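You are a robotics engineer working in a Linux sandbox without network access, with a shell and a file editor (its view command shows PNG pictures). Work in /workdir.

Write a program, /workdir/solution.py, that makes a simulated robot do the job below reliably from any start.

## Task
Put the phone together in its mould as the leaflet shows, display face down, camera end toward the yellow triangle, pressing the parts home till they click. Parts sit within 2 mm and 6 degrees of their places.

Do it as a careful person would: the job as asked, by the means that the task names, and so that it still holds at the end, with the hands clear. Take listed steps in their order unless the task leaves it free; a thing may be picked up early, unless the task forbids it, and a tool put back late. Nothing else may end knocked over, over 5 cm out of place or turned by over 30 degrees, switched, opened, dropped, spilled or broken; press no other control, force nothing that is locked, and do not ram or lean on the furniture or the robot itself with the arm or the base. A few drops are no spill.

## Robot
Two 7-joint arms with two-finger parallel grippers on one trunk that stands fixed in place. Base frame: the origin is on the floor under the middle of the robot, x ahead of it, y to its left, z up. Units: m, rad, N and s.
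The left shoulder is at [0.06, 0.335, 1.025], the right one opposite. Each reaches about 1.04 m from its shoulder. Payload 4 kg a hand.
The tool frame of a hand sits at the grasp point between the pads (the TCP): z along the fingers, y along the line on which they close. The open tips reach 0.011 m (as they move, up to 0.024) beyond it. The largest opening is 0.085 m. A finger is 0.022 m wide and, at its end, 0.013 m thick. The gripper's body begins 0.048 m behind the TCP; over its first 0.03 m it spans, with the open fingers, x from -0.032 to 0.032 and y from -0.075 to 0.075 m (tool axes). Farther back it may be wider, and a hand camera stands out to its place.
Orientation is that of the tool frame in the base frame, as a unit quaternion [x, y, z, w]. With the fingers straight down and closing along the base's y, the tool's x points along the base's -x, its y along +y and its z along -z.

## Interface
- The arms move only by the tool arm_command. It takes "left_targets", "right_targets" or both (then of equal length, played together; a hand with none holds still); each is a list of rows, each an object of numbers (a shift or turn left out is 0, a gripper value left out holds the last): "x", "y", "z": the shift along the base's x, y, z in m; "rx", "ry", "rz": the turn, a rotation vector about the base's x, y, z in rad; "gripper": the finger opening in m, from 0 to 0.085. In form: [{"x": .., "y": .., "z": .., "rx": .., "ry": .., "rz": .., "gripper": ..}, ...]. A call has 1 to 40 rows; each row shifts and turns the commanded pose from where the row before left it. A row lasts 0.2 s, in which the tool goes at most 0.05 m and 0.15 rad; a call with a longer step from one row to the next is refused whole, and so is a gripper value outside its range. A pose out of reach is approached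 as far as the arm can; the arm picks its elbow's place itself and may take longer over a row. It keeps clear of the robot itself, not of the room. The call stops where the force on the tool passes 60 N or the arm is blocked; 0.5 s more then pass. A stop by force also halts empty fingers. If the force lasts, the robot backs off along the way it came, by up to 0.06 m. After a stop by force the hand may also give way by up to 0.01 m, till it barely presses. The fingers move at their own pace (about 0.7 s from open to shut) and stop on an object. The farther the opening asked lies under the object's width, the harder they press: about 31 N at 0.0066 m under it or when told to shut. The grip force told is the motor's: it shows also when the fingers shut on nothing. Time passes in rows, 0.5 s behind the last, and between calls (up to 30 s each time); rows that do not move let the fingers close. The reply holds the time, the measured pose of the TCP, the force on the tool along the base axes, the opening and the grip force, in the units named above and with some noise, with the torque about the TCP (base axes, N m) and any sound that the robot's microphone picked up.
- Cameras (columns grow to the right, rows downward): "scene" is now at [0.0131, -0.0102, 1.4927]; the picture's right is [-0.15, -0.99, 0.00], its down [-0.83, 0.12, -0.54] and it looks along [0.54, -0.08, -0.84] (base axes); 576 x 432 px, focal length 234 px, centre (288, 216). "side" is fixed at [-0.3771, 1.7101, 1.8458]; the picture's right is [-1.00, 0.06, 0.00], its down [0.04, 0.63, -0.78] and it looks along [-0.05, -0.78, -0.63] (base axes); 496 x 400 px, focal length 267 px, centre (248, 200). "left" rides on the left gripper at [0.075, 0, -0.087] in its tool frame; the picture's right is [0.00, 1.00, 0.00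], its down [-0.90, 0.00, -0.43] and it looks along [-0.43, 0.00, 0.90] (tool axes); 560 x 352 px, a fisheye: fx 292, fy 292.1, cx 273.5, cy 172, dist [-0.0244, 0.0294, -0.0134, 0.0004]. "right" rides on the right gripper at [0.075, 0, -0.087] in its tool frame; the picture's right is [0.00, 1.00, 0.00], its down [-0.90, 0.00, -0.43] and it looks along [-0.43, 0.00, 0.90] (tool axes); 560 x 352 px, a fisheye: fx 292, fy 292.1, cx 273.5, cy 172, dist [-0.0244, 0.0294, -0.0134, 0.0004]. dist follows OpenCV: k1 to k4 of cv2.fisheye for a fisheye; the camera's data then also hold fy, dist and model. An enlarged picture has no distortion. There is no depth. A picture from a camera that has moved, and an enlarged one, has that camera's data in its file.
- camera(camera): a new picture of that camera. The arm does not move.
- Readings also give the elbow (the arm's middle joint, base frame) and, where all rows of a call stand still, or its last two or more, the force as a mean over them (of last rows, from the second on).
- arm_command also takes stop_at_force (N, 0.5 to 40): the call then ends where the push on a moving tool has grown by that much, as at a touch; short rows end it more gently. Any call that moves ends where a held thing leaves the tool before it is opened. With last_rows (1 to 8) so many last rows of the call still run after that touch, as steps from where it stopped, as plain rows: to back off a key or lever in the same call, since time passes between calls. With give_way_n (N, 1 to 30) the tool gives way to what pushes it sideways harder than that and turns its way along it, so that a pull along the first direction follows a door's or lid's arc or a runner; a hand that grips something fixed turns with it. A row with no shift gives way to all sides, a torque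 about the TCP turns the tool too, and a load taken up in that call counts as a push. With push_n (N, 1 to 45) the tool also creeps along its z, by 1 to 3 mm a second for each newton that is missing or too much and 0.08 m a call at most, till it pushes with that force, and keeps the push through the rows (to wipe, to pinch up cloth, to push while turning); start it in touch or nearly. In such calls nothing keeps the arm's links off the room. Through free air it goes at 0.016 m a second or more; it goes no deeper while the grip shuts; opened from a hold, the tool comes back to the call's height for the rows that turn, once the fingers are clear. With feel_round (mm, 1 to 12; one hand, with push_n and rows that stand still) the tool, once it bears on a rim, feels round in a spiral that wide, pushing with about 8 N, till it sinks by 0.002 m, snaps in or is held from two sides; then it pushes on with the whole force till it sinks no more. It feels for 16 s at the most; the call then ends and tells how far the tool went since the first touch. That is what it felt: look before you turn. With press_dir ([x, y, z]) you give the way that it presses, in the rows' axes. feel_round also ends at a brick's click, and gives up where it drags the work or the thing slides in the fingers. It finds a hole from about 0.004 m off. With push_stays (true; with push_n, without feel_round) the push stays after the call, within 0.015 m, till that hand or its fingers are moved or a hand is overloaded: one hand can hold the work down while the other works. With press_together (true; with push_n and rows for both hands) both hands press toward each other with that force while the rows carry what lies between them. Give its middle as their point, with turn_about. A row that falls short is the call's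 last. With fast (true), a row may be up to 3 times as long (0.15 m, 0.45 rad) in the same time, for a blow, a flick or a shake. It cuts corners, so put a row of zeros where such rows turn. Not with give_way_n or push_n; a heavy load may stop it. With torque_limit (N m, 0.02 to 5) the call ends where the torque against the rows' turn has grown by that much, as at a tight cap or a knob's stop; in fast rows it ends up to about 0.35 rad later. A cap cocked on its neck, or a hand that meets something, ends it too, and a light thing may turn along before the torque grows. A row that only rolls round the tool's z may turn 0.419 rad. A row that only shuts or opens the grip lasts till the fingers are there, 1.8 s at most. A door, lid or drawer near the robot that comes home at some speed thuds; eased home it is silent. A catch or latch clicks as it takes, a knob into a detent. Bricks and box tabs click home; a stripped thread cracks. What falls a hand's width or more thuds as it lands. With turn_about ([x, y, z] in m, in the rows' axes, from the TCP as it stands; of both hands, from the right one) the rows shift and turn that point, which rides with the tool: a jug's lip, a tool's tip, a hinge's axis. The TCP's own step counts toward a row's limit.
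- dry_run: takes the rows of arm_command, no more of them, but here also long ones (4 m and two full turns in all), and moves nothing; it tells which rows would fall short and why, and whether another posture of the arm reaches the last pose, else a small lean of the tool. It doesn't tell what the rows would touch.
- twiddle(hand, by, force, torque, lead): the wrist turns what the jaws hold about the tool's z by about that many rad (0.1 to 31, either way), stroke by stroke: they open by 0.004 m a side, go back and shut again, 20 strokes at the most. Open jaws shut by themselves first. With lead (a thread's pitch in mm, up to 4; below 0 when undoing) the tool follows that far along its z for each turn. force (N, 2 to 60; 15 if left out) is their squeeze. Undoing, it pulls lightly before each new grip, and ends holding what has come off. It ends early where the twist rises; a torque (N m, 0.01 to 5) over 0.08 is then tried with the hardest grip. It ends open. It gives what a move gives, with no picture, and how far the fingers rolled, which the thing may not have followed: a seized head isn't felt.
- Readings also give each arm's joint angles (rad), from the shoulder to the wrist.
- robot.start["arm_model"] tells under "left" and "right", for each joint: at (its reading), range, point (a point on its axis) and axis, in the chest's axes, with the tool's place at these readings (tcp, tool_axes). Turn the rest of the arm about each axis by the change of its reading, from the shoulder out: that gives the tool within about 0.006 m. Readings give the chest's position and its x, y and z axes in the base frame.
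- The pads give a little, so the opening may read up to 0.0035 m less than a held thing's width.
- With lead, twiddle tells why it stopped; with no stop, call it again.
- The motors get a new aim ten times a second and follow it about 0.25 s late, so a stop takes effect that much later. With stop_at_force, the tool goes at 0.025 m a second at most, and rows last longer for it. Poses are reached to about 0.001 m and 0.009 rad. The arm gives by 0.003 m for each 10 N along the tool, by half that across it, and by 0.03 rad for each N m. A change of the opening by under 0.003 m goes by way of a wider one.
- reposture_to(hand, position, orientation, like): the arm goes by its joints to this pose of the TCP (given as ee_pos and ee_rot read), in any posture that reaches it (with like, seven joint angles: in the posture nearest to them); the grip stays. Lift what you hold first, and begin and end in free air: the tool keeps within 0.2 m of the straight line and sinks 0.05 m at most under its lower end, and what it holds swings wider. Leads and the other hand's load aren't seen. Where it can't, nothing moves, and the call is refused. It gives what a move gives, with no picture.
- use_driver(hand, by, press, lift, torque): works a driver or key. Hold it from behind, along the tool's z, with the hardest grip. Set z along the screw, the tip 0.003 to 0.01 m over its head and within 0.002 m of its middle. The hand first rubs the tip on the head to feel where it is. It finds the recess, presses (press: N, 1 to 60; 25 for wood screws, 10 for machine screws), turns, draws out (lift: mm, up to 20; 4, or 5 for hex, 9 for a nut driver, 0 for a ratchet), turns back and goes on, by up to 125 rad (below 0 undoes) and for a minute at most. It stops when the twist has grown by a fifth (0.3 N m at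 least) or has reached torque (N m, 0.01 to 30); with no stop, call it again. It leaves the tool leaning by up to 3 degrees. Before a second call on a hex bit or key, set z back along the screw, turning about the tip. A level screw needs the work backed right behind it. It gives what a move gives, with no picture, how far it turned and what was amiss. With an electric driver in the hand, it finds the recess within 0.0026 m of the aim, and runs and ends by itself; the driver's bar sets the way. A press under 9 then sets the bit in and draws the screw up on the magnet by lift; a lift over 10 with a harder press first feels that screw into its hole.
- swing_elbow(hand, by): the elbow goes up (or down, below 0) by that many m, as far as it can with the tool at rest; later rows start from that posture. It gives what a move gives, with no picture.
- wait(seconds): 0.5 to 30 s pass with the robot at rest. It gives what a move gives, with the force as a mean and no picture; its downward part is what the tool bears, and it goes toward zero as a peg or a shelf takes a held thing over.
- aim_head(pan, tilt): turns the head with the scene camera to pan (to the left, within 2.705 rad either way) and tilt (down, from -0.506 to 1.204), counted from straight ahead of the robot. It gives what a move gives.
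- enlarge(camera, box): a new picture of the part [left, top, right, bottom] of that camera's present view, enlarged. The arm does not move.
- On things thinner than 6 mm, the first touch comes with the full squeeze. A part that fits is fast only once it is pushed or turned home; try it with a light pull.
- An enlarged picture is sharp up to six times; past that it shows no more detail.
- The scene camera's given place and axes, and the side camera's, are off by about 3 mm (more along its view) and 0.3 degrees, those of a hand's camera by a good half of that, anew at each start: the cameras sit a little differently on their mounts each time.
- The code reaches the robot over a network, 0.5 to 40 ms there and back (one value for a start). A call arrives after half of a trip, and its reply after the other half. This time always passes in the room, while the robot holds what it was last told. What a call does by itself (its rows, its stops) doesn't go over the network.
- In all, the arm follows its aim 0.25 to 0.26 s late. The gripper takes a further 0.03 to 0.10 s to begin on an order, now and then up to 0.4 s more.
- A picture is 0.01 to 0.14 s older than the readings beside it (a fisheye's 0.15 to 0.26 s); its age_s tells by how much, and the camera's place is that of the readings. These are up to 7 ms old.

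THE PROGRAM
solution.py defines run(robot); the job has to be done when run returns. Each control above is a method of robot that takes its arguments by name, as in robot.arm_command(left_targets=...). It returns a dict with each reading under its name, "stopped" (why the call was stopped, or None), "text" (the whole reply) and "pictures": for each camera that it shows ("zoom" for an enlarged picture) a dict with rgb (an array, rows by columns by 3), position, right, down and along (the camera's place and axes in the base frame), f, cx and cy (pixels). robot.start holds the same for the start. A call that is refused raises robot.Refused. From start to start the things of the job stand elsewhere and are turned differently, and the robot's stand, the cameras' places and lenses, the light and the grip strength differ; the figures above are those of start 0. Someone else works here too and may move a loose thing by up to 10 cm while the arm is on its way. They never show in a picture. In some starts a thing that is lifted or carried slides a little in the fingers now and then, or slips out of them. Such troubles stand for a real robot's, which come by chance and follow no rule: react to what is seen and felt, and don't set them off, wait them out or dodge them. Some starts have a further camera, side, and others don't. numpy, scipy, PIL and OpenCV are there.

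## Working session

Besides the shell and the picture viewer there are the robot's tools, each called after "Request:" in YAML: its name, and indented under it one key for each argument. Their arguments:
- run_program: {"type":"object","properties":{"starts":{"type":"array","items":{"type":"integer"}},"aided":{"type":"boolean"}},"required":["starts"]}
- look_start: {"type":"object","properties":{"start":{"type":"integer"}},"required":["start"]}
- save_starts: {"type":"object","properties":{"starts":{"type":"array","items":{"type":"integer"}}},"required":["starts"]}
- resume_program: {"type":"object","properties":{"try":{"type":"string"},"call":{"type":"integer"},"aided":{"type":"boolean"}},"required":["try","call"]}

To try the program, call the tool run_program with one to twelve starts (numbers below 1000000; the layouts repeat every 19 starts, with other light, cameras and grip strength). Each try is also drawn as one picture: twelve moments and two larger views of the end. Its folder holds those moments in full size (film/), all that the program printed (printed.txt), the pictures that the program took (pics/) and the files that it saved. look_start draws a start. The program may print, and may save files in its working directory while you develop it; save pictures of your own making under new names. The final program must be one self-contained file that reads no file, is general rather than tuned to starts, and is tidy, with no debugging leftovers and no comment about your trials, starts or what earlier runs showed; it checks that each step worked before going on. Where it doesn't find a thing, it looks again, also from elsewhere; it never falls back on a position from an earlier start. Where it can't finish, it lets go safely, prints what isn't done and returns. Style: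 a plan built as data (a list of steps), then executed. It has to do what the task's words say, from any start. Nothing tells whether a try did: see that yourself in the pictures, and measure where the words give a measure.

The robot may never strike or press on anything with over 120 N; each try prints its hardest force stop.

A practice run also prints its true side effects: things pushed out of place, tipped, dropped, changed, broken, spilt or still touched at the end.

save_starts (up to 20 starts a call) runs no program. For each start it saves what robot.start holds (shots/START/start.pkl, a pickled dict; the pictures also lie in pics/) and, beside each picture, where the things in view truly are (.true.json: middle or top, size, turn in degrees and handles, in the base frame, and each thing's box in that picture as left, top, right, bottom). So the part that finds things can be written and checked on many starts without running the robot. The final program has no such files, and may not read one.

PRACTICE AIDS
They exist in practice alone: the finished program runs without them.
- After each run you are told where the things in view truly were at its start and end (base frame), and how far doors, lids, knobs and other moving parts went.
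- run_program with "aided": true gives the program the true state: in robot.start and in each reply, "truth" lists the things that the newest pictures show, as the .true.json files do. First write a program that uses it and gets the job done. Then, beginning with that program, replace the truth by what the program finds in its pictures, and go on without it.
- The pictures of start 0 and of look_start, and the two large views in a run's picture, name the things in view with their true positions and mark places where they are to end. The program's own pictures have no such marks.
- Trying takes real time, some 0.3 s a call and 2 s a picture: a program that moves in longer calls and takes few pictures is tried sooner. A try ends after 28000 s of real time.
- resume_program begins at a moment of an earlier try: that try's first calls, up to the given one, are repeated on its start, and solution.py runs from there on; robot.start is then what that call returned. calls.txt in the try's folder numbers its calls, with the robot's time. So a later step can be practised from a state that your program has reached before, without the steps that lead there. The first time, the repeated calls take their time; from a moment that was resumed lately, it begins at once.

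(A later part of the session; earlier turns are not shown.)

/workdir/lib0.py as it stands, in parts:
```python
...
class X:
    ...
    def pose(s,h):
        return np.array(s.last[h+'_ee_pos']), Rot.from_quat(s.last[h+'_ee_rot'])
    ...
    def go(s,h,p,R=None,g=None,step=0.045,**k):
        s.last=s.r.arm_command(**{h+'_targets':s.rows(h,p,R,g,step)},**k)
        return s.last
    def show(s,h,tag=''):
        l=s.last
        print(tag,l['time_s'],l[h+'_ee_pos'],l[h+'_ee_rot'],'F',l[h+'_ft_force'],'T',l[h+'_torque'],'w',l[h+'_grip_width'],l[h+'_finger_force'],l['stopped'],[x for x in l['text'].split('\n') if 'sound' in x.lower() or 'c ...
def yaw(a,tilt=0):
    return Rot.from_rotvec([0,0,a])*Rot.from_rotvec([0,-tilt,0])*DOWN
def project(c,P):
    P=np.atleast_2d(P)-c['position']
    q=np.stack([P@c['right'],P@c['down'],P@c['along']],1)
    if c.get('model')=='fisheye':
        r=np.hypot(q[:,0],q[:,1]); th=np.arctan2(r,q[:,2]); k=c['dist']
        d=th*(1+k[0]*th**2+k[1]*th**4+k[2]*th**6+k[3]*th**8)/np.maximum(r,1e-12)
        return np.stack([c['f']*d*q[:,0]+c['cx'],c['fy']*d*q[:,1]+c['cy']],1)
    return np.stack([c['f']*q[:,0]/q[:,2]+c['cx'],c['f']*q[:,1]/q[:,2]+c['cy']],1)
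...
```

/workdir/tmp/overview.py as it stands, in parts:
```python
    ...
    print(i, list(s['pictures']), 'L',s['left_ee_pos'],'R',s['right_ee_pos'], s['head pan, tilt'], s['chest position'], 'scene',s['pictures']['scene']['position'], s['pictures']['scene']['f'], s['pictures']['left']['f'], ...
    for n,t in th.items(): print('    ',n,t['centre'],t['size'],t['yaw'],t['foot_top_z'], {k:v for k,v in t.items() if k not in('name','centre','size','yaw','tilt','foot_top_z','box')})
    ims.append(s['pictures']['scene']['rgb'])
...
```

View /workdir/tmp/leaf0.png

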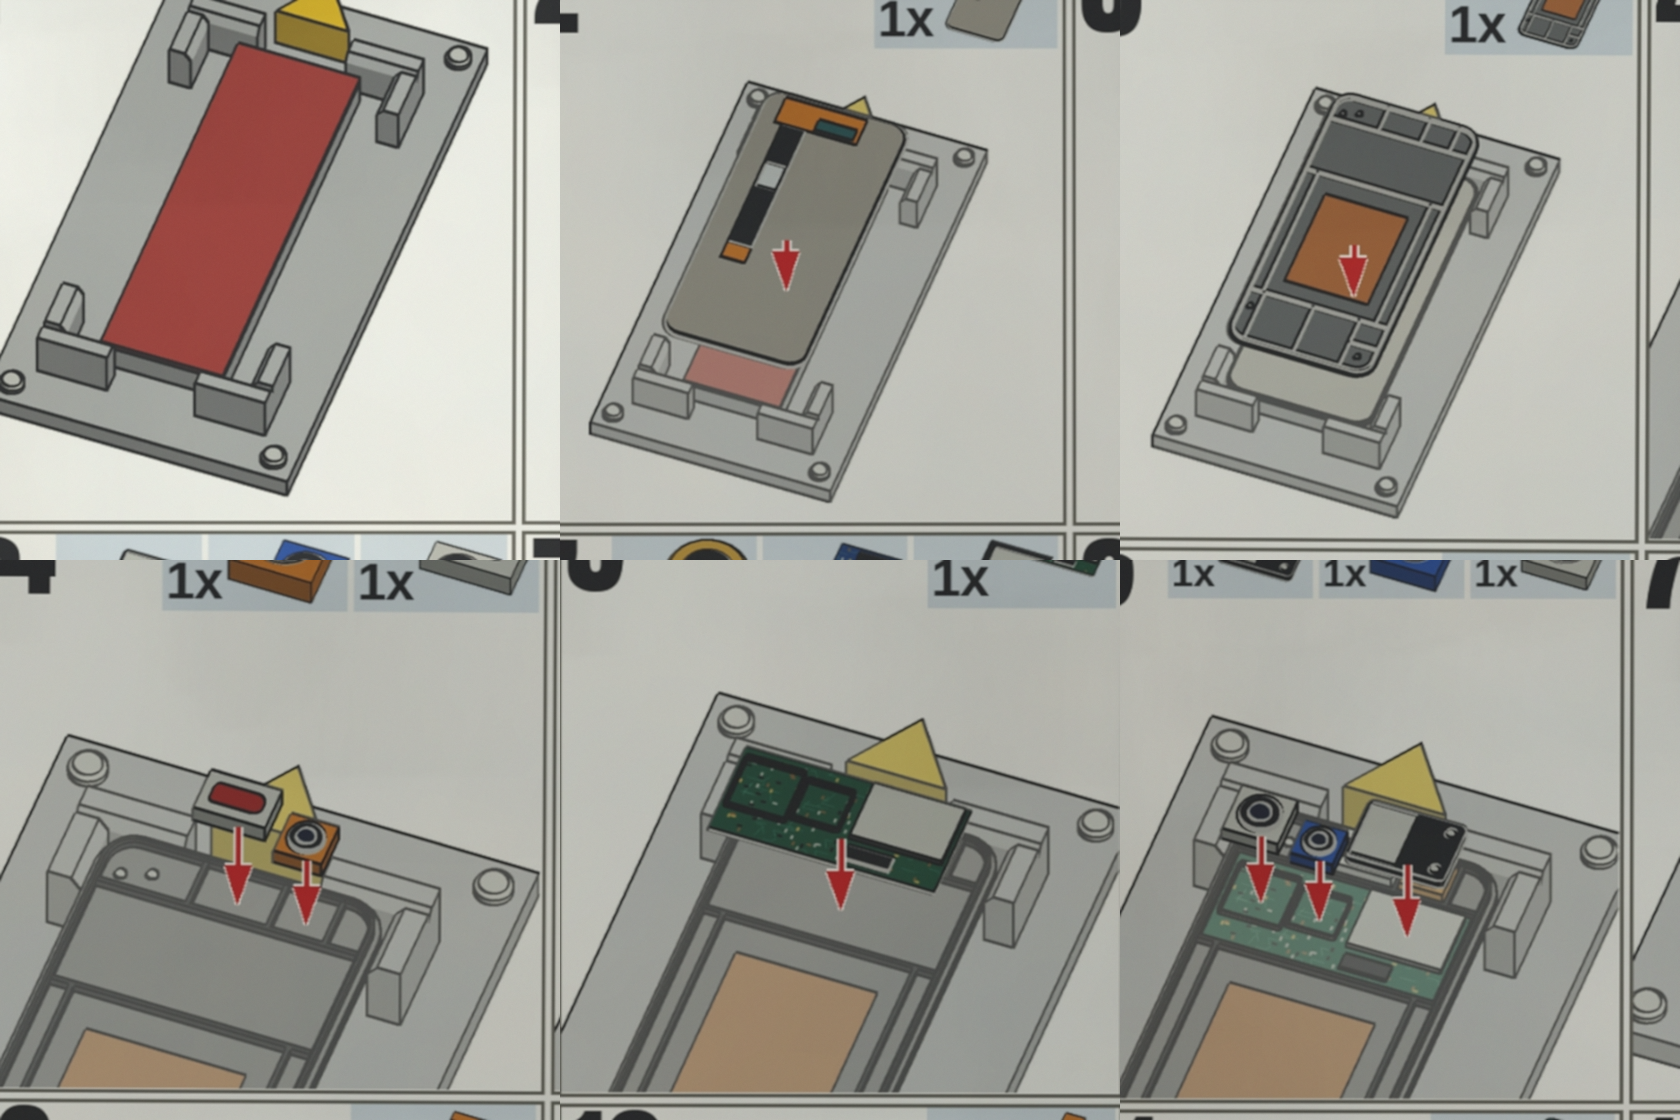

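View /workdir/tmp/leaf1.png

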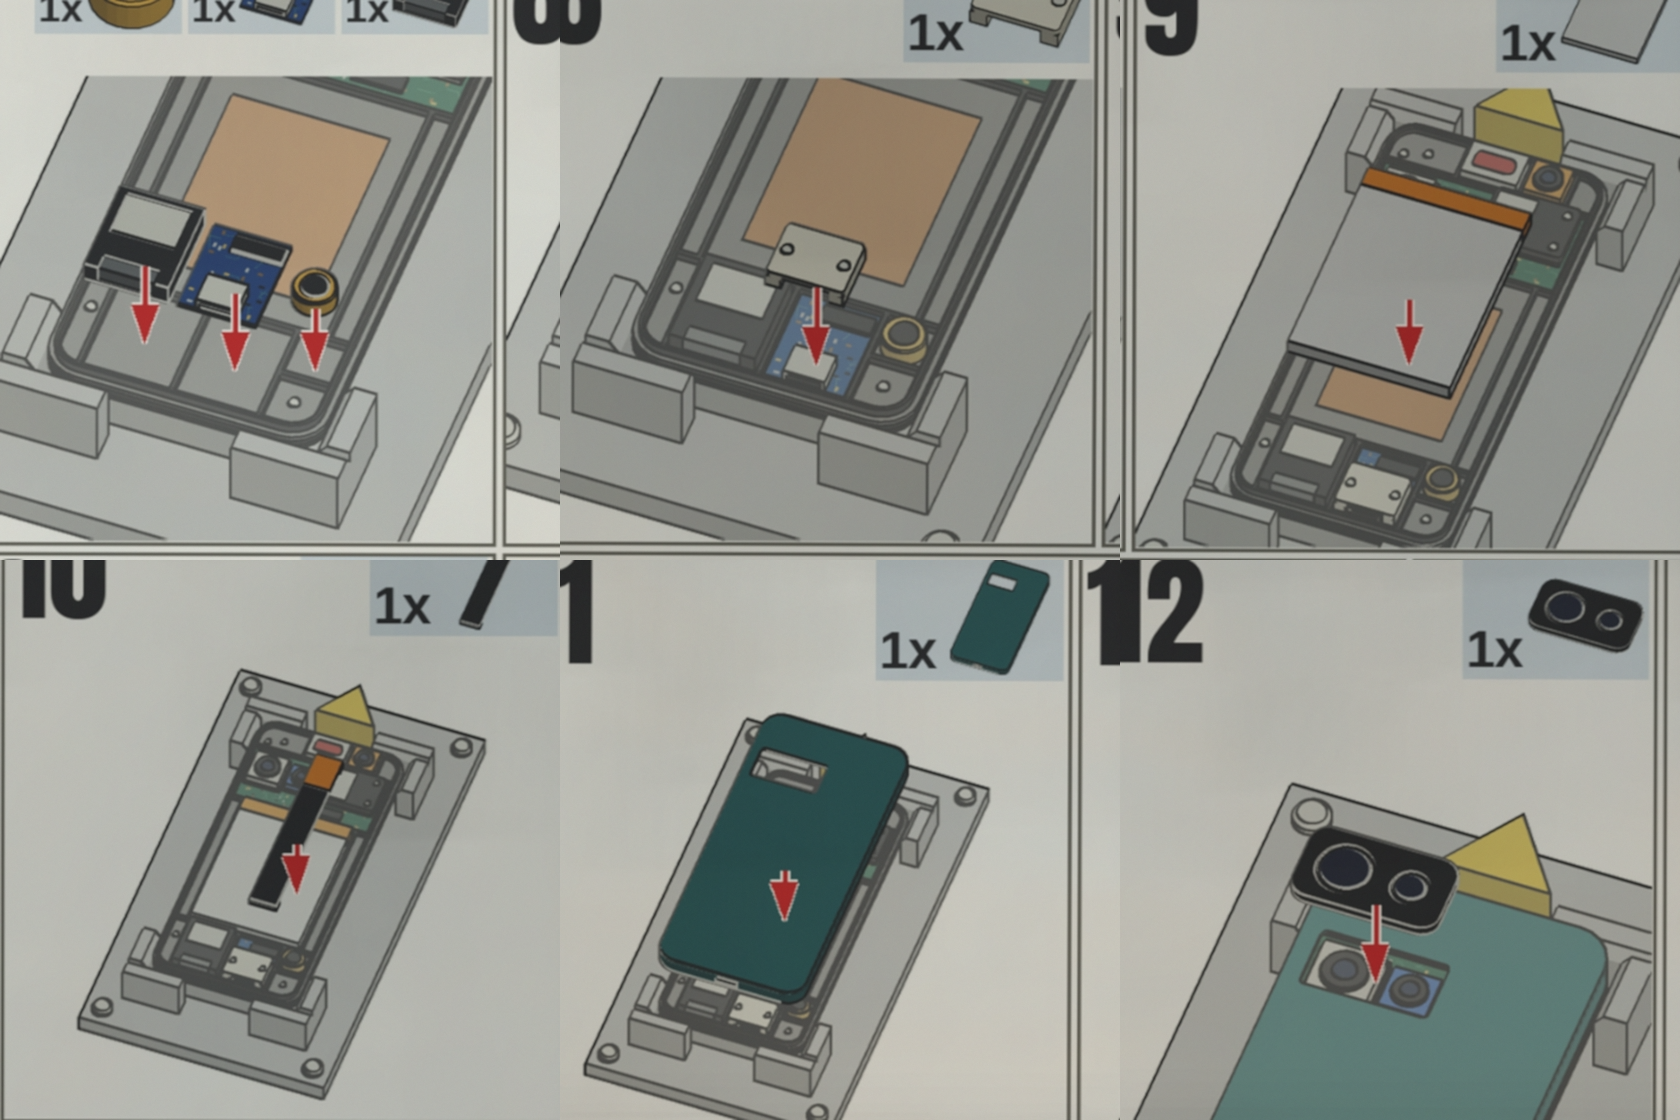

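```bash
cd /workdir
cat > body.py <<'E'
CAMP=np.array([0.075,0,-0.087])
SAVE={}
def zoom_at(robot,h,cam,P,half,name):
    u,v=project(cam,P)[0]
    box=[int(u-half),int(v-half),int(u+half),int(v+half)]
    box=[max(box[0],0),max(box[1],0),min(box[2],560),min(box[3],352)]
    r=robot.enlarge(camera=h,box=box)
    z=r['pictures']['zoom']
    SAVE[name]=z
    return z
def view(x,h,P,dist,az,el,half,name):
    # el: angle of camera axis from vertical
    R=yaw(az,el-0.445)
    ax=R.apply([-0.43,0,0.903])
    C=np.array(P)-ax*dist
    x.go(h,C-R.apply(CAMP),R)
    x.last=x.r.wait(seconds=0.5)
    r=x.r.enlarge(camera=h,box=[274-half,172-half,274+half,172+half])
    z=r['pictures']['zoom']; z['ee']=(x.last[h+'_ee_pos'],x.last[h+'_ee_rot'])
    SAVE[name]=z
    print(name,np.round(C-R.apply(CAMP),4),x.last[h+'_ee_pos'],x.last['left_joint angles'])
def run(robot):
    x=X(robot)
    T={t['name']:np.array(t['centre']) for t in robot.start['truth']}
    x.go('right',[0.45,-0.50,1.05],yaw(0))
    M=np.array([0.502,-0.014,0.765])
    view(x,'left',M,0.25,0,0,115,'mould_all')
    view(x,'left',M+[0.06,0,0],0.2,0,0,75,'mould_top')
    view(x,'left',M-[0.06,0,0],0.2,0,0,75,'mould_bot')
    view(x,'left',M+[0.06,0,0],0.2,0,0.8,75,'mould_top_o')
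    view(x,'left',M-[0.06,0,0],0.2,0,0.8,75,'mould_bot_o')
    view(x,'left',M+[0.06,0,0],0.2,-1.57,0.8,75,'mould_top_s')
    view(x,'left',M-[0.06,0,0],0.2,-1.57,0.8,75,'mould_bot_s')
    for n,p in T.items():
        big=n in('cleaned display','middle frame','phone back')
        mid=n in('small battery','link cable','main board')
        half=115 if big else 72 if mid else 46
        view(x,'left',p,0.18 if big or mid else 0.165,0,0,half,n)
        view(x,'left',p,0.18 if big or mid else 0.165,-0.7,0.85,half,n+'_o')
    pickle.dump(SAVE,open('save.pkl','wb'))
    x.go('left',[0.5,0.0,0.85],yaw(0))
    for d in [0,0,0.0003,0.0003,0.0003,0.001,-0.0003,-0.0003,-0.001,0.003,-0.003]:
        x.last=robot.arm_command(left_targets=[{'x':d,'y':d}])
        print(d,x.last['left_ee_pos'],x.last['left_ee_rot'],x.last['time_s'])
    for i in range(3):
        x.last=robot.wait(seconds=1); print(x.last['left_ee_pos'],x.last['left_ee_rot'])
    x.go('left',[0.5,0.10,1.0],yaw(0))
E
cat lib0.py body.py > solution.py
python3 - <<'E'
import pickle,numpy as np
from scipy.spatial.transform import Rotation as Rot
for i in range(8):
    s=pickle.load(open(f'/workdir/shots/{i}/start.pkl','rb'))
    for h in('left','right'):
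        c=s['pictures'][h]; A=np.array(s['arm_model'][h]['tool_axes']).T
        print(i,h,np.round(A.T@(c['position']-s[h+'_ee_pos']),4),np.round(A.T@c['along'],4),np.round(A.T@c['right'],4),c['f'],c['cx'],c['cy'],c['dist'])
E
```

```text
0 left [ 0.0739 -0.0006 -0.0873] [-0.4296  0.001   0.903 ] [-8.0e-04  1.0e+00 -1.5e-03] 292.0 273.5 172.0 [-0.0244  0.0294 -0.0134  0.0004]
0 right [ 0.0757 -0.0003 -0.0877] [-0.4295  0.0013  0.9031] [-3.0e-04  1.0e+00 -1.6e-03] 292.0 273.5 172.0 [-0.0244  0.0294 -0.0134  0.0004]
1 left [ 0.0738 -0.0011 -0.0873] [-4.320e-01 -6.000e-04  9.019e-01] [-2.e-04  1.e+00  5.e-04] 292.0 273.5 172.0 [-0.0244  0.0294 -0.0134  0.0004]
1 right [ 0.0761  0.0001 -0.0874] [-4.319e-01 -5.000e-04  9.019e-01] [-2.e-04  1.e+00  5.e-04] 292.0 273.5 172.0 [-0.0244  0.0294 -0.0134  0.0004]
2 left [ 0.0751  0.0017 -0.0874] [-4.300e-01 -5.000e-04  9.029e-01] [-1.e-04  1.e+00  4.e-04] 292.0 273.5 172.0 [-0.0244  0.0294 -0.0134  0.0004]
2 right [ 0.0749 -0.0009 -0.0871] [-4.297e-01 -3.000e-04  9.030e-01] [3.e-04 1.e+00 5.e-04] 292.0 273.5 172.0 [-0.0244  0.0294 -0.0134  0.0004]
3 left [ 0.0745  0.0014 -0.0875] [-0.4289  0.      0.9034] [1.e-03 1.e+00 4.e-04] 292.0 273.5 172.0 [-0.0244  0.0294 -0.0134  0.0004]
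3 right [ 0.0748 -0.0006 -0.0875] [-4.289e-01 -2.000e-04  9.034e-01] [7.e-04 1.e+00 5.e-04] 292.0 273.5 172.0 [-0.0244  0.0294 -0.0134  0.0004]
4 left [ 0.0762  0.0015 -0.0874] [-4.317e-01  2.000e-04  9.019e-01] [-3.e-04  1.e+00 -4.e-04] 292.0 273.5 172.0 [-0.0244  0.0294 -0.0134  0.0004]
4 right [ 0.0741  0.0002 -0.0873] [-4.320e-01 -3.000e-04  9.018e-01] [-3.e-04  1.e+00  2.e-04] 292.0 273.5 172.0 [-0.0244  0.0294 -0.0134  0.0004]
5 left [ 0.0759  0.0012 -0.0873] [-0.4306  0.      0.9026] [7.e-04 1.e+00 4.e-04] 292.0 273.5 172.0 [-0.0244  0.0294 -0.0134  0.0004]
5 right [ 0.0742 -0.0004 -0.0872] [-4.306e-01 -3.000e-04  9.025e-01] [6.e-04 1.e+00 6.e-04] 292.0 273.5 172.0 [-0.0244  0.0294 -0.0134  0.0004]
6 left [ 0.0735 -0.0005 -0.0874] [-0.4316 -0.      0.902 ] [-2.e-04  1.e+00 -1.e-04] 292.0 273.5 172.0 [-0.0244  0.0294 -0.0134  0.0004]
6 right [ 0.0758 -0.0002 -0.0876] [-4.320e-01 -3.000e-04  9.019e-01] [-1.e-04  1.e+00  3.e-04] 292.0 273.5 172.0 [-0.0244  0.0294 -0.0134  0.0004]
7 left [ 0.0762 -0.     -0.0873] [-4.299e-01  6.000e-04  9.029e-01] [-4.e-04  1.e+00 -9.e-04] 292.0 273.5 172.0 [-0.0244  0.0294 -0.0134  0.0004]
7 right [ 0.0744  0.0008 -0.0874] [-4.301e-01  6.000e-04  9.029e-01] [-5.e-04  1.e+00 -1.e-03] 292.0 273.5 172.0 [-0.0244  0.0294 -0.0134  0.0004]
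```

Request:
run_program:
  starts: [0]
  aided: true

```text
start 0: the program ran to its end; ended at 147 s after 134 calls; force stops 0; side effects: none; picture: runs/006_start0/film.png
truly, at the start (base frame, m): cleaned display middle [0.438, 0.174, 0.754], turned -89.0 degrees; earpiece middle [0.421, -0.223, 0.755], turned -89.0 degrees; selfie camera middle [0.469, -0.222, 0.755], turned -89.0 degrees; vibration motor middle [0.517, -0.221, 0.755], turned -89.0 degrees; middle frame middle [0.439, 0.084, 0.755], turned -89.0 degrees; main board middle [0.548, 0.175, 0.754], turned -89.0 degrees; board cover middle [0.549, 0.085, 0.754], turned -89.0 degrees; small battery middle [0.622, 0.176, 0.755], turned -89.0 degrees; link cable middle [0.623, 0.086, 0.755], turned -89.0 degrees; phone back middle [0.463, -0.132, 0.756], turned -89.0 degrees; charging board middle [0.583, -0.116, 0.755], turned -89.0 degrees; main camera middle [0.584, -0.174, 0.755], turned -89.0 degrees; wide camera middle [0.585, -0.232, 0.755], turned -89.0 degrees; loudspeaker middle [0.647, -0.115, 0.755], turned -89.0 degrees; port cover middle [0.648, -0.173, 0.755], turned -89.0 degrees; lens cover middle [0.649, -0.231, 0.754], turned -89.0 degrees
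truly, at the end (base frame, m): cleaned display middle [0.438, 0.174, 0.754], turned -89.0 degrees; earpiece middle [0.421, -0.223, 0.755], turned -89.0 degrees; selfie camera middle [0.469, -0.222, 0.755], turned -89.0 degrees; vibration motor middle [0.517, -0.221, 0.755], turned -89.0 degrees; middle frame middle [0.439, 0.084, 0.755], turned -89.0 degrees; main board middle [0.548, 0.175, 0.754], turned -89.0 degrees; board cover middle [0.549, 0.085, 0.754], turned -89.0 degrees; small battery middle [0.622, 0.176, 0.755], turned -89.0 degrees; link cable middle [0.623, 0.086, 0.755], turned -89.0 degrees; phone back middle [0.463, -0.132, 0.756], turned -89.0 degrees; charging board middle [0.583, -0.116, 0.755], turned -89.0 degrees; main camera middle [0.584, -0.174, 0.755], turned -89.0 degrees; wide camera middle [0.585, -0.232, 0.755], turned -89.0 degrees; loudspeaker middle [0.647, -0.115, 0.755], turned -89.0 degrees; port cover middle [0.648, -0.173, 0.755], turned -89.0 degrees; lens cover middle [0.649, -0.231, 0.754], turned -89.0 degrees
9, 2.449]
phone back [ 0.4934 -0.132   0.8252] [0.4943, -0.131, 0.8262] [0.661, 1.471, -1.365, 0.073, 1.037, 1.972, 2.33]
phone back_o [ 0.4385 -0.1114  0.8245] [0.4369, -0.1136, 0.8242] [0.236, 1.162, -1.314, 1.749, 1.606, 1.143, 1.817]
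charging board [ 0.6133 -0.116   0.8092] [0.5684, -0.1149, 0.8139] [0.653, 1.464, -1.375, 0.019, 1.21, 1.85, 2.62]
charging board_o [ 0.5672 -0.1027  0.8136] [0.5679, -0.1016, 0.8138] [0.124, 1.346, -1.435, 1.442, 1.644, 1.204, 2.224]
main camera [ 0.6143 -0.174   0.8092] [0.5941, -0.1427, 0.8097] [0.682, 1.461, -1.41, 0.019, 1.299, 1.73, 2.714]
main camera_o [ 0.5682 -0.1607  0.8136] [0.5686, -0.1607, 0.8136] [0.272, 1.328, -1.356, 1.269, 1.583, 1.169, 2.265]
wide camera [ 0.6153 -0.232   0.8092] [0.5891, -0.1927, 0.8131] [0.747, 1.452, -1.365, 0.049, 1.306, 1.628, 2.726]
wide camera_o [ 0.5692 -0.2187  0.8136] [0.5682, -0.2191, 0.8139] [0.426, 1.36, -1.347, 1.052, 1.562, 1.197, 2.33]
loudspeaker [ 0.6773 -0.115   0.8092] [0.6144, -0.1722, 0.8124] [0.703, 1.456, -1.463, 0.052, 1.4, 1.616, 2.779]
loudspeaker_o [ 0.6312 -0.1017  0.8136] [0.6319, -0.1021, 0.8137] [0.14, 1.377, -1.433, 1.223, 1.597, 1.187, 2.438]
port cover [ 0.6783 -0.173   0.8092] [0.6507, -0.1315, 0.8106] [0.595, 1.452, -1.428, 0.133, 1.358, 1.592, 2.824]
port cover_o [ 0.6322 -0.1597  0.8136] [0.6326, -0.158, 0.8133] [0.29, 1.384, -1.395, 1.033, 1.555, 1.192, 2.489]
lens cover [ 0.6793 -0.231   0.8082] [0.6455, -0.1818, 0.8104] [0.684, 1.463, -1.513, 0.082, 1.482, 1.513, 2.854]
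lens cover_o [ 0.6332 -0.2177  0.8126] [0.6336, -0.2172, 0.8133] [0.452, 1.461, -1.529, 0.791, 1.677, 1.276, 2.569]
0 [0.4991, -0.0025, 0.8498] [0.003, 1.0, -0.003, 0.001] 133.5
0 [0.4991, -0.0024, 0.8498] [0.003, 1.0, -0.003, 0.001] 134.2
0.0003 [0.4995, -0.0017, 0.8495] [0.003, 1.0, -0.003, 0.001] 135.0
0.0003 [0.4997, -0.0007, 0.8498] [0.003, 1.0, -0.003, 0.001] 135.7
0.0003 [0.5009, 0.0003, 0.8498] [0.003, 1.0, -0.003, 0.001] 136.4
0.001 [0.5021, 0.0012, 0.8499] [0.003, 1.0, -0.003, 0.001] 137.1
-0.0003 [0.5017, 0.001, 0.8488] [0.003, 1.0, -0.003, 0.001] 137.9
-0.0003 [0.5009, 0.0012, 0.8489] [0.003, 1.0, -0.003, 0.001] 138.6
-0.001 [0.4998, -0.0009, 0.8488] [0.003, 1.0, -0.003, 0.001] 139.5
0.003 [0.5028, 0.0026, 0.8495] [0.003, 1.0, -0.003, 0.001] 140.2
-0.003 [0.4998, -0.0013, 0.8489] [0.003, 1.0, -0.002, 0.001] 140.9
[0.4998, -0.0012, 0.849] [0.003, 1.0, -0.003, 0.001]
[0.4998, -0.0012, 0.849] [0.003, 1.0, -0.003, 0.001]
[0.4998, -0.0012, 0.849] [0.003, 1.0, -0.003, 0.001]
```

```bash
cd /workdir; cat > tmp/mont.py <<'E'
import pickle,sys,cv2,numpy as np
S=pickle.load(open(sys.argv[1],'rb'))
out=sys.argv[2]; ncol=int(sys.argv[3]); sc=float(sys.argv[4]); names=sys.argv[5:]
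ims=[]
for n in names:
    im=np.ascontiguousarray(S[n]['rgb'][::-1,::-1,::-1])
    im=cv2.resize(im,None,fx=sc,fy=sc,interpolation=cv2.INTER_AREA if sc<1 else cv2.INTER_CUBIC)
    cv2.putText(im,n,(4,14),0,0.45,(0,255,255),1); ims.append(im)
while len(ims)%ncol: ims.append(ims[0]*0)
cv2.imwrite(out,np.vstack([np.hstack(ims[i:i+ncol]) for i in range(0,len(ims),ncol)]))
E
python3 tmp/mont.py runs/006_start0/save.pkl tmp/m.png 3 1 mould_top mould_top_o mould_top_s mould_bot mould_bot_o mould_bot_s
python3 tmp/mont.py runs/006_start0/save.pkl tmp/m2.png 3 1 "cleaned display" "middle frame" "phone back" "cleaned display_o" "middle frame_o" "phone back_o"
```

```text
(no output)
```

View /workdir/tmp/m.png

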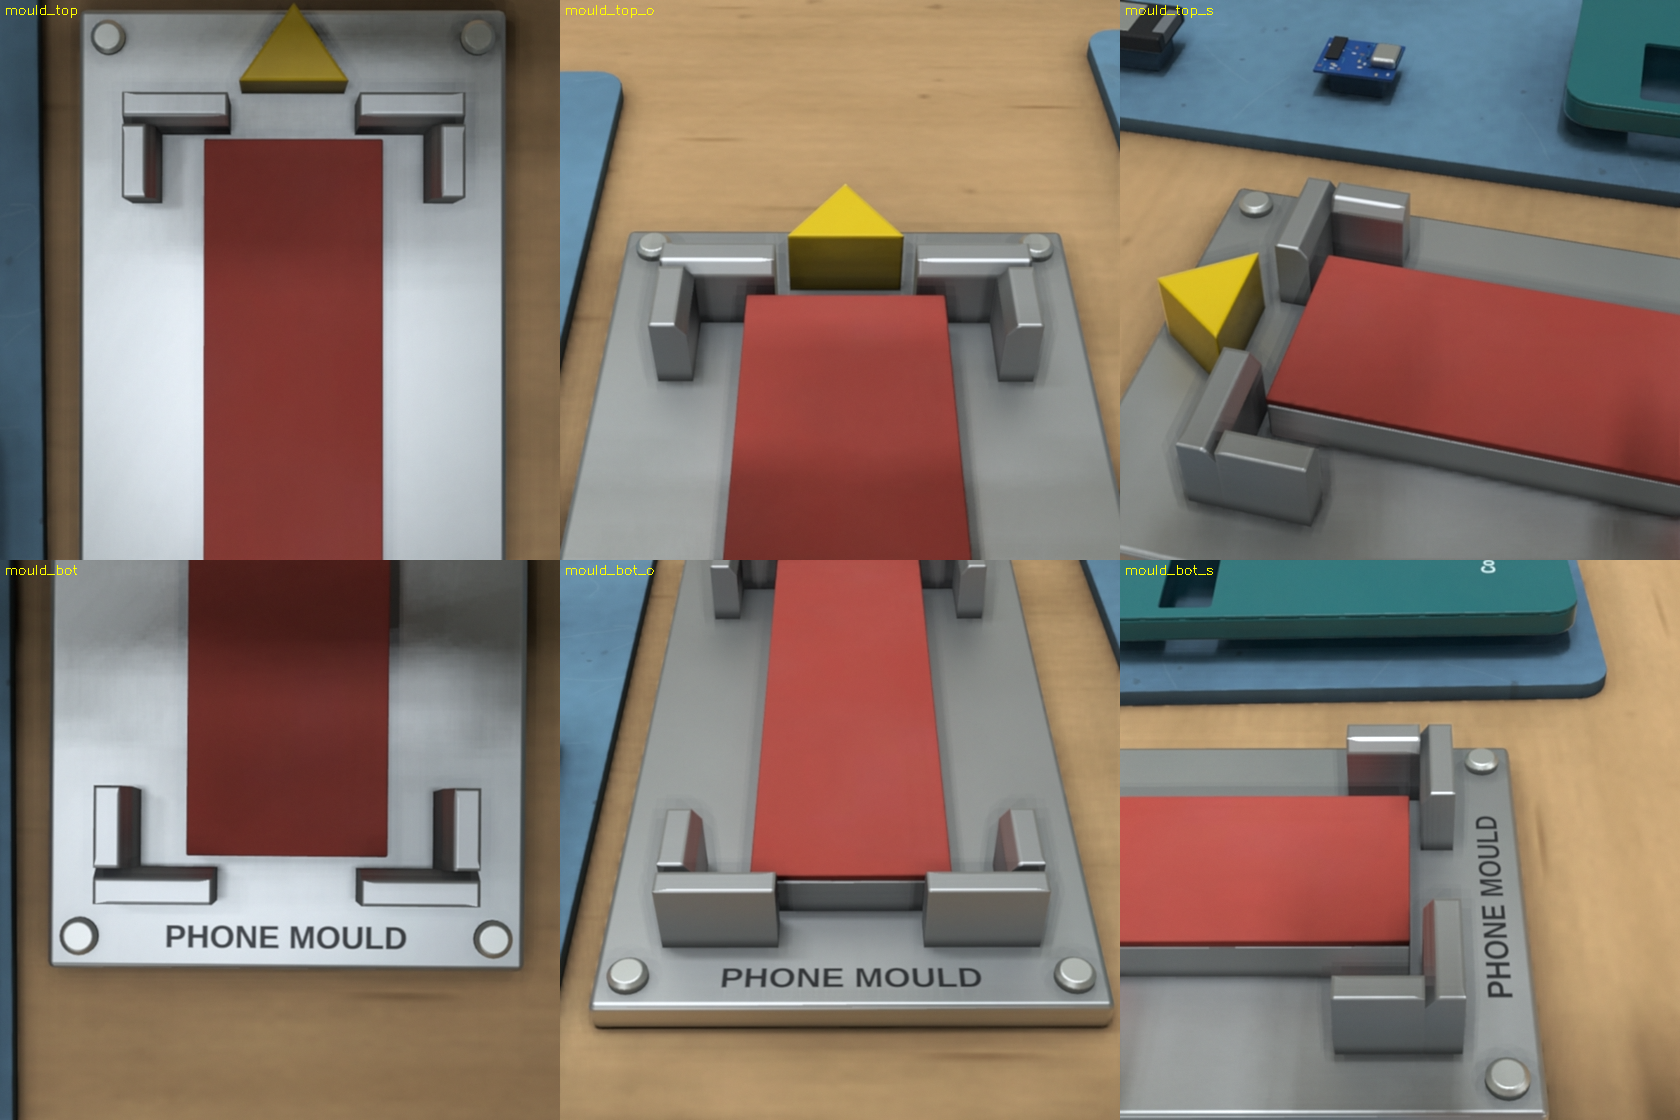

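View /workdir/tmp/m2.png

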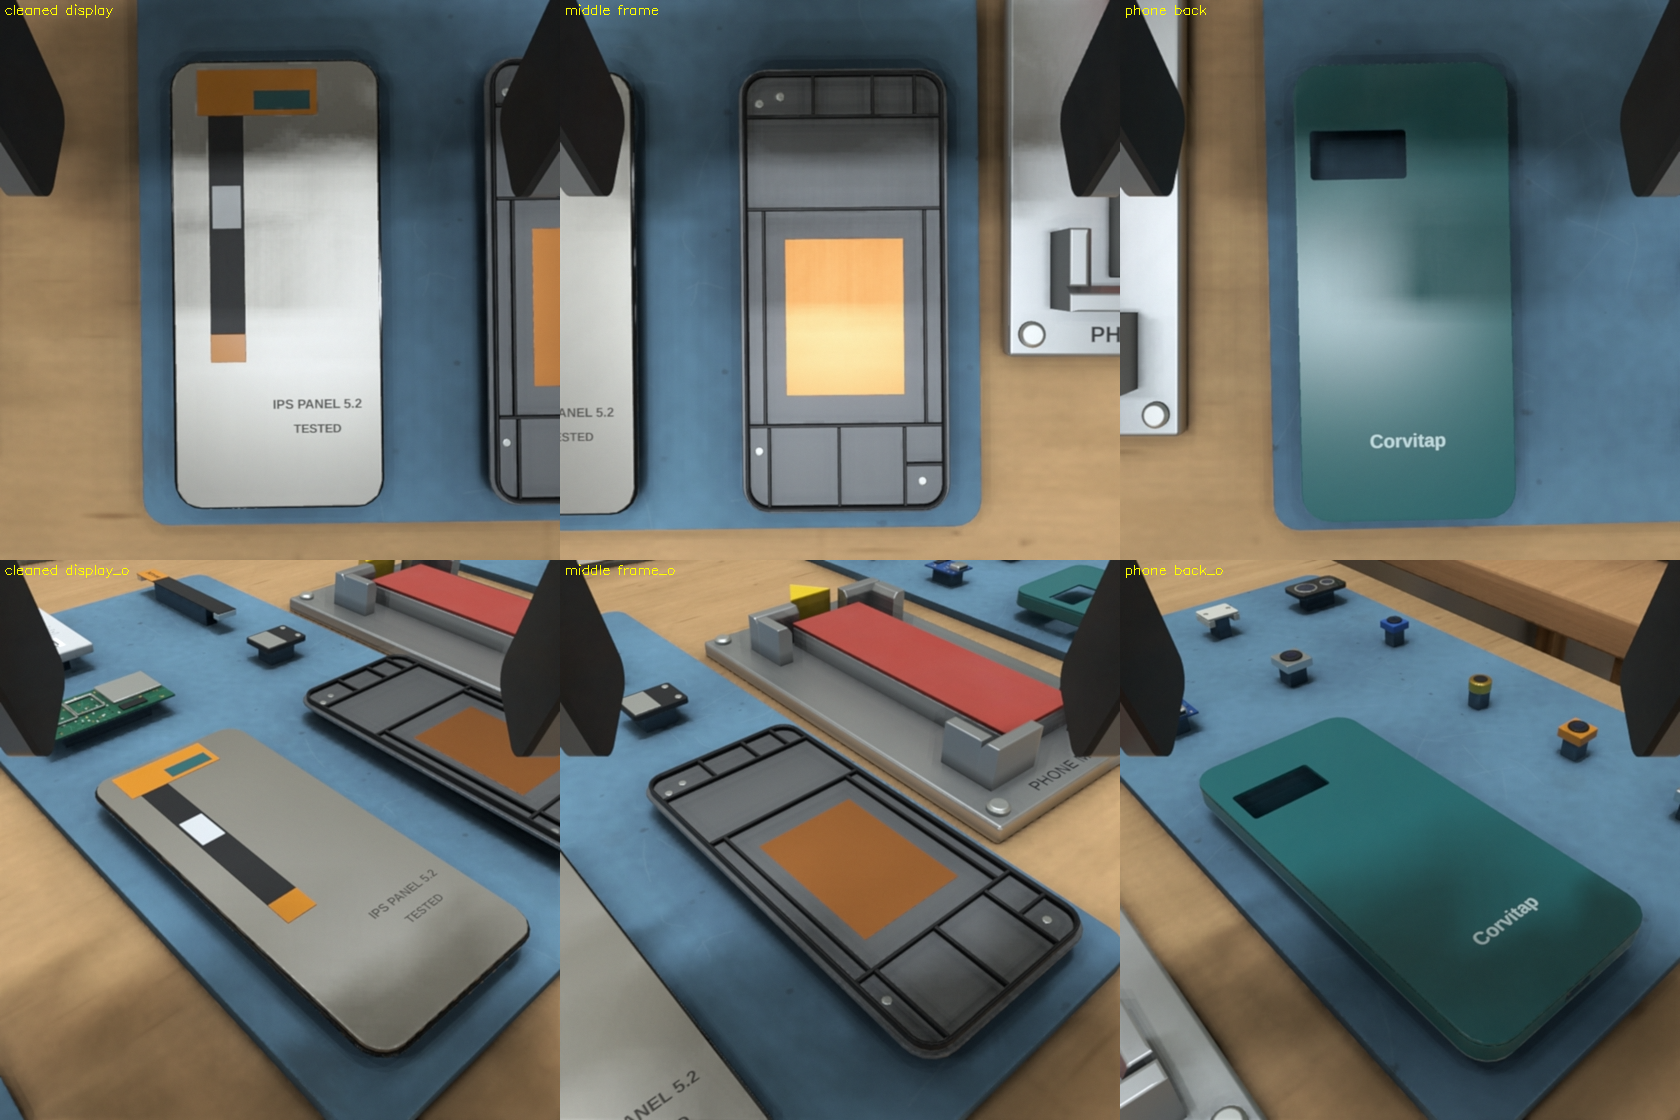

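```bash
cd /workdir; cat > tmp/ortho.py <<'E'
import sys; sys.path.insert(0,'/workdir')
from lib0 import *
import json
def ortho(c,centre,z,yawd,half,ppm):
    # picture: up = part's +y (toward camera end), right = part's +x
    a=np.radians(yawd); ex=np.array([np.cos(a),np.sin(a),0]); ey=np.array([-np.sin(a),np.cos(a),0])
    W,H=int(2*half[0]*ppm),int(2*half[1]*ppm)
    X,Y=np.meshgrid((np.arange(W)-(W-1)/2)/ppm/1000,-(np.arange(H)-(H-1)/2)/ppm/1000)
    P=np.array([centre[0],centre[1],z])+X[...,None]*ex+Y[...,None]*ey
    uv=project(c,P.reshape(-1,3)).reshape(H,W,2).astype(np.float32)
    return cv2.remap(c['rgb'],uv[...,0],uv[...,1],cv2.INTER_CUBIC)
if __name__=='__main__':
    S=pickle.load(open('/workdir/runs/006_start0/save.pkl','rb'))
    T={t['name']:t for t in json.load(open('/workdir/shots/0/pics/000_scene.true.json'))['things']}
    ims=[]
    for n in ['earpiece','selfie camera','vibration motor','board cover','charging board','main camera','wide camera','loudspeaker','port cover','lens cover']:
        t=T[n]
        a=ortho(S[n],t['centre'],t['foot_top_z'][1],t['yaw'],(17,14),10)
        c=S[n+'_o']; u,v=project(c,np.array(t['centre']))[0].astype(int)
        b=c['rgb'][v-140:v+140,u-170:u+170][::-1,::-1]
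        im=np.ascontiguousarray(np.vstack([a,b])[:,:,::-1]); cv2.putText(im,n,(4,14),0,0.45,(0,255,255),1); ims.append(im)
    cv2.imwrite('/workdir/tmp/m.png',np.vstack([np.hstack(ims[:5]),np.hstack(ims[5:])]))
E
python3 tmp/ortho.py; python3 tmp/mont.py runs/006_start0/save.pkl tmp/m2.png 3 0.85 "main board" "small battery" "link cable" "main board_o" "small battery_o" "link cable_o"
```

```text
(no output)
```

View /workdir/tmp/m.png

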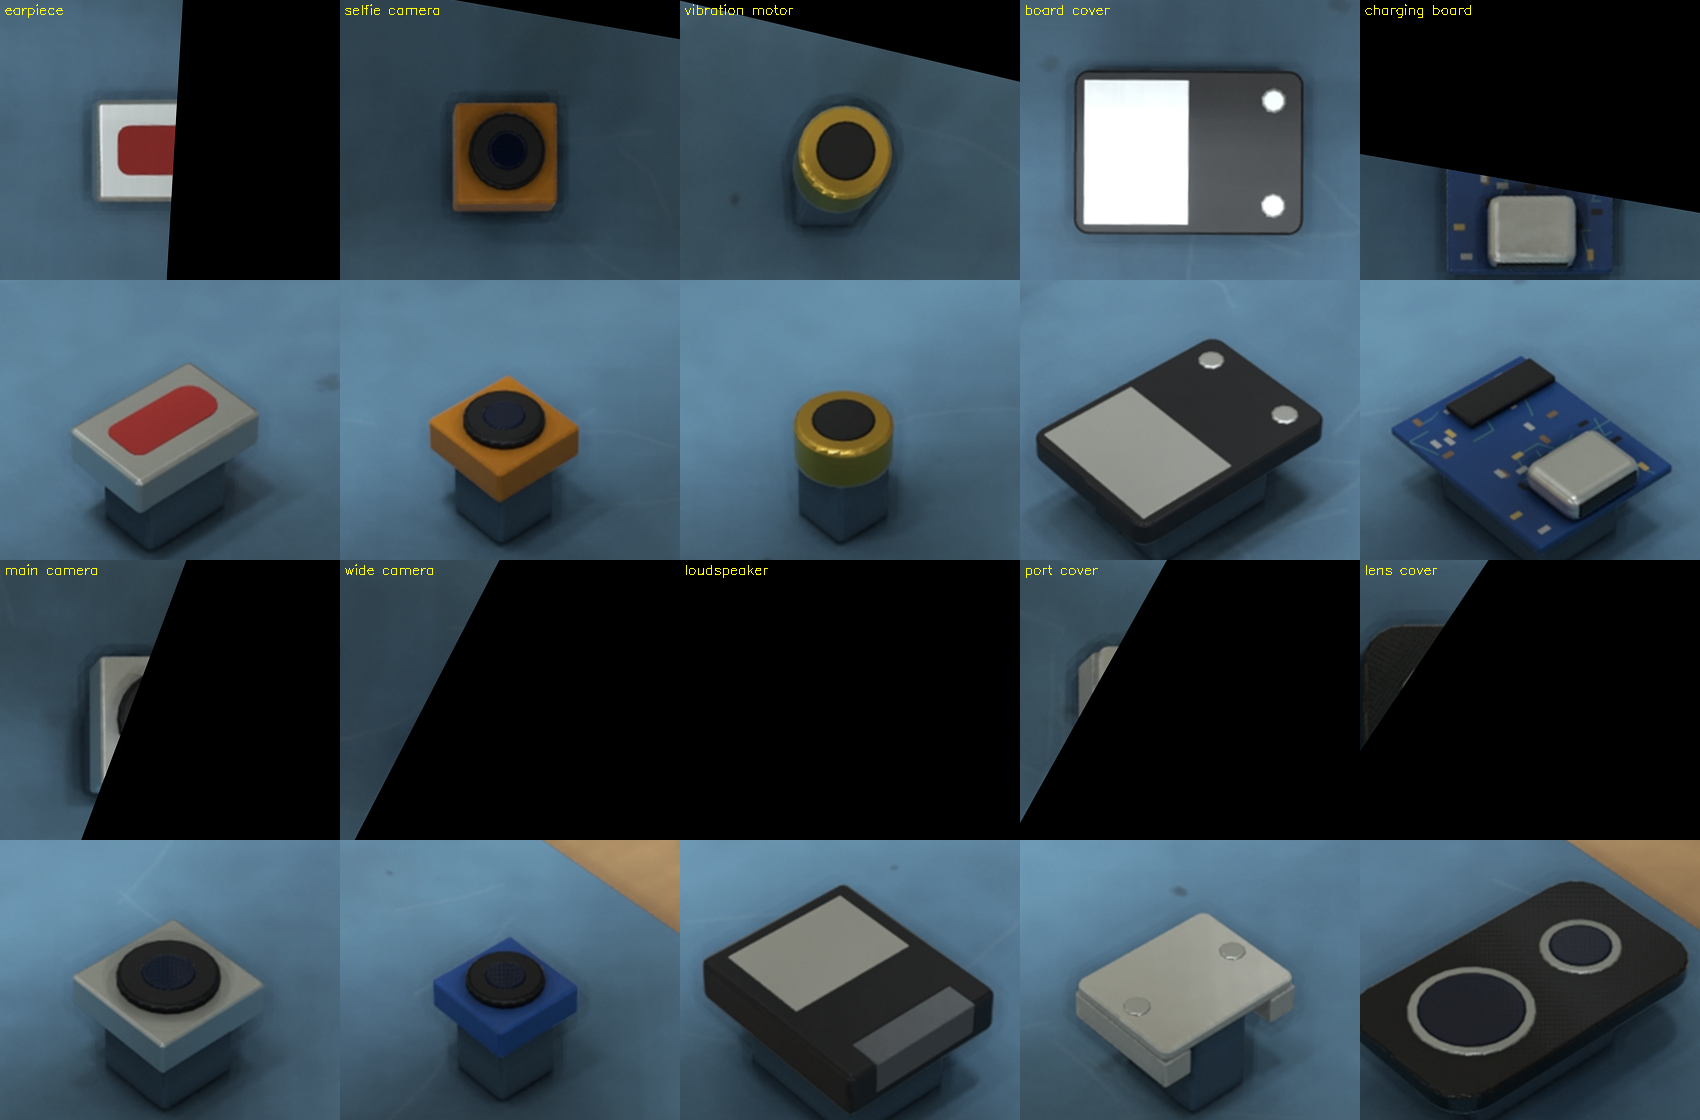

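View /workdir/tmp/m2.png

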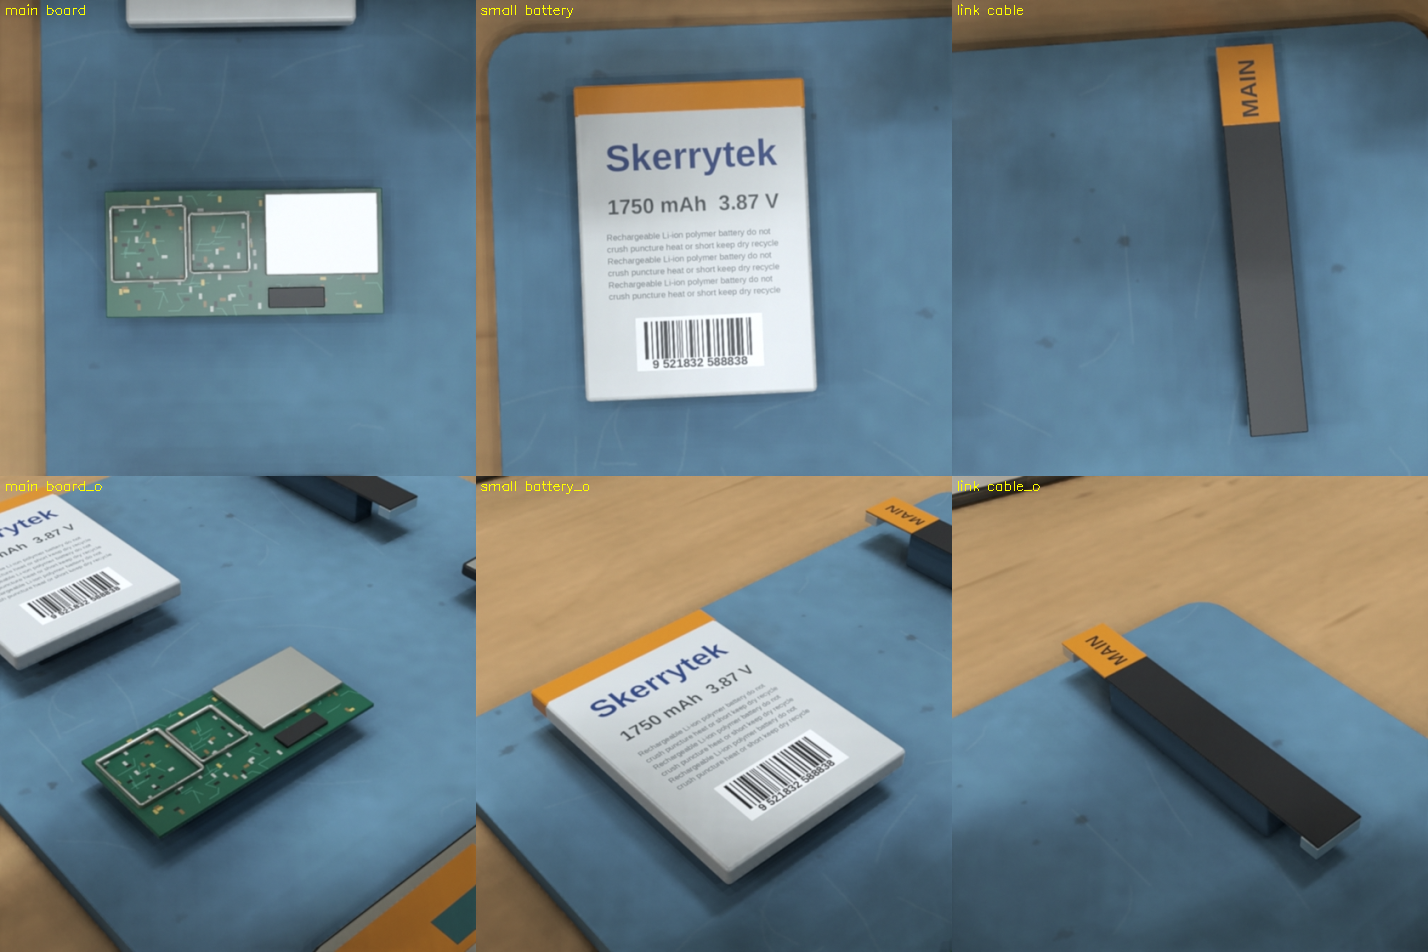

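```bash
cd /workdir
cat > body.py <<'E'
CAMP=np.array([0.075,0,-0.087])
SAVE={}
def err(x,h,p,R):
    q,Q=x.pose(h); return np.r_[(q-p)*1000,(Q*R.inv()).as_rotvec()*1000]
def row(d,g=None):
    r=dict(zip(('x','y','z','rx','ry','rz'),map(float,d)))
    if g is not None: r['gripper']=g
    return r
def run(robot):
    np.set_printoptions(precision=1,suppress=True,linewidth=200)
    x=X(robot)
    for h,pts in (('left',[[0.45,0.1,0.83],[0.56,-0.01,0.83]]),('right',[[0.58,-0.2,0.83],[0.46,-0.01,0.83]])):
        R=yaw(0)
        for p in pts:
            p=np.array(p)
            x.go(h,p+[0,0,0.02],R); x.go(h,p,R,step=0.01)
            print('direct',h,p.tolist(),err(x,h,p,R))
            for i in range(6):
                e=err(x,h,p,R)/1000
                x.last=robot.arm_command(**{h+'_targets':[row(-e*0.7)]})
                print('   ',err(x,h,p,R))
            x.go(h,p+[0,0,0.02],R); x.go(h,p,R,step=0.01)
            print('loop',err(x,h,p,R))
            for i in range(5):
                e=err(x,h,p,R)/1000
                x.last=robot.arm_command(**{h+'_targets':[row(-e+[0,0,0.008,0,0,0]),row([0]*6),row([0,0,-0.004,0,0,0]),row([0,0,-0.004,0,0,0])]})
                print('   ',err(x,h,p,R))
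            print('steps down')
            for i in range(5):
                x.last=robot.arm_command(**{h+'_targets':[row([0,0,-0.001,0,0,0])]})
                print('   ',err(x,h,p-[0,0,0.001*(i+1)],R))
            x.last=robot.arm_command(**{h+'_targets':[row([0]*6)]*5})
            print('  still ',err(x,h,p-[0,0,0.005],R))
        if h=='left':
            for w in (0.085,0.06,0.044,0.025,0.012,0.0):
                p=np.array([0.50,-0.014,0.80])
                x.go(h,p,yaw(-1.57) if w>0.03 else yaw(0),g=w)
                x.last=robot.arm_command(left_targets=[row([0]*6)]*3)
                x.last=robot.arm_command(left_targets=[row([0,0,-0.001,0,0,0])]*35,stop_at_force=3)
                x.show(h,f'touch {w}'); 
                x.last=robot.wait(seconds=0.5); x.show(h,'   ')
                x.go(h,x.pose(h)[0]+[0,0,0.03])
            print(x.last['text'])
        x.go(h,[0.45,0.40 if h=='left' else -0.4,1.0],yaw(0))
E
cat lib0.py body.py > solution.py
```

```text
(no output)
```

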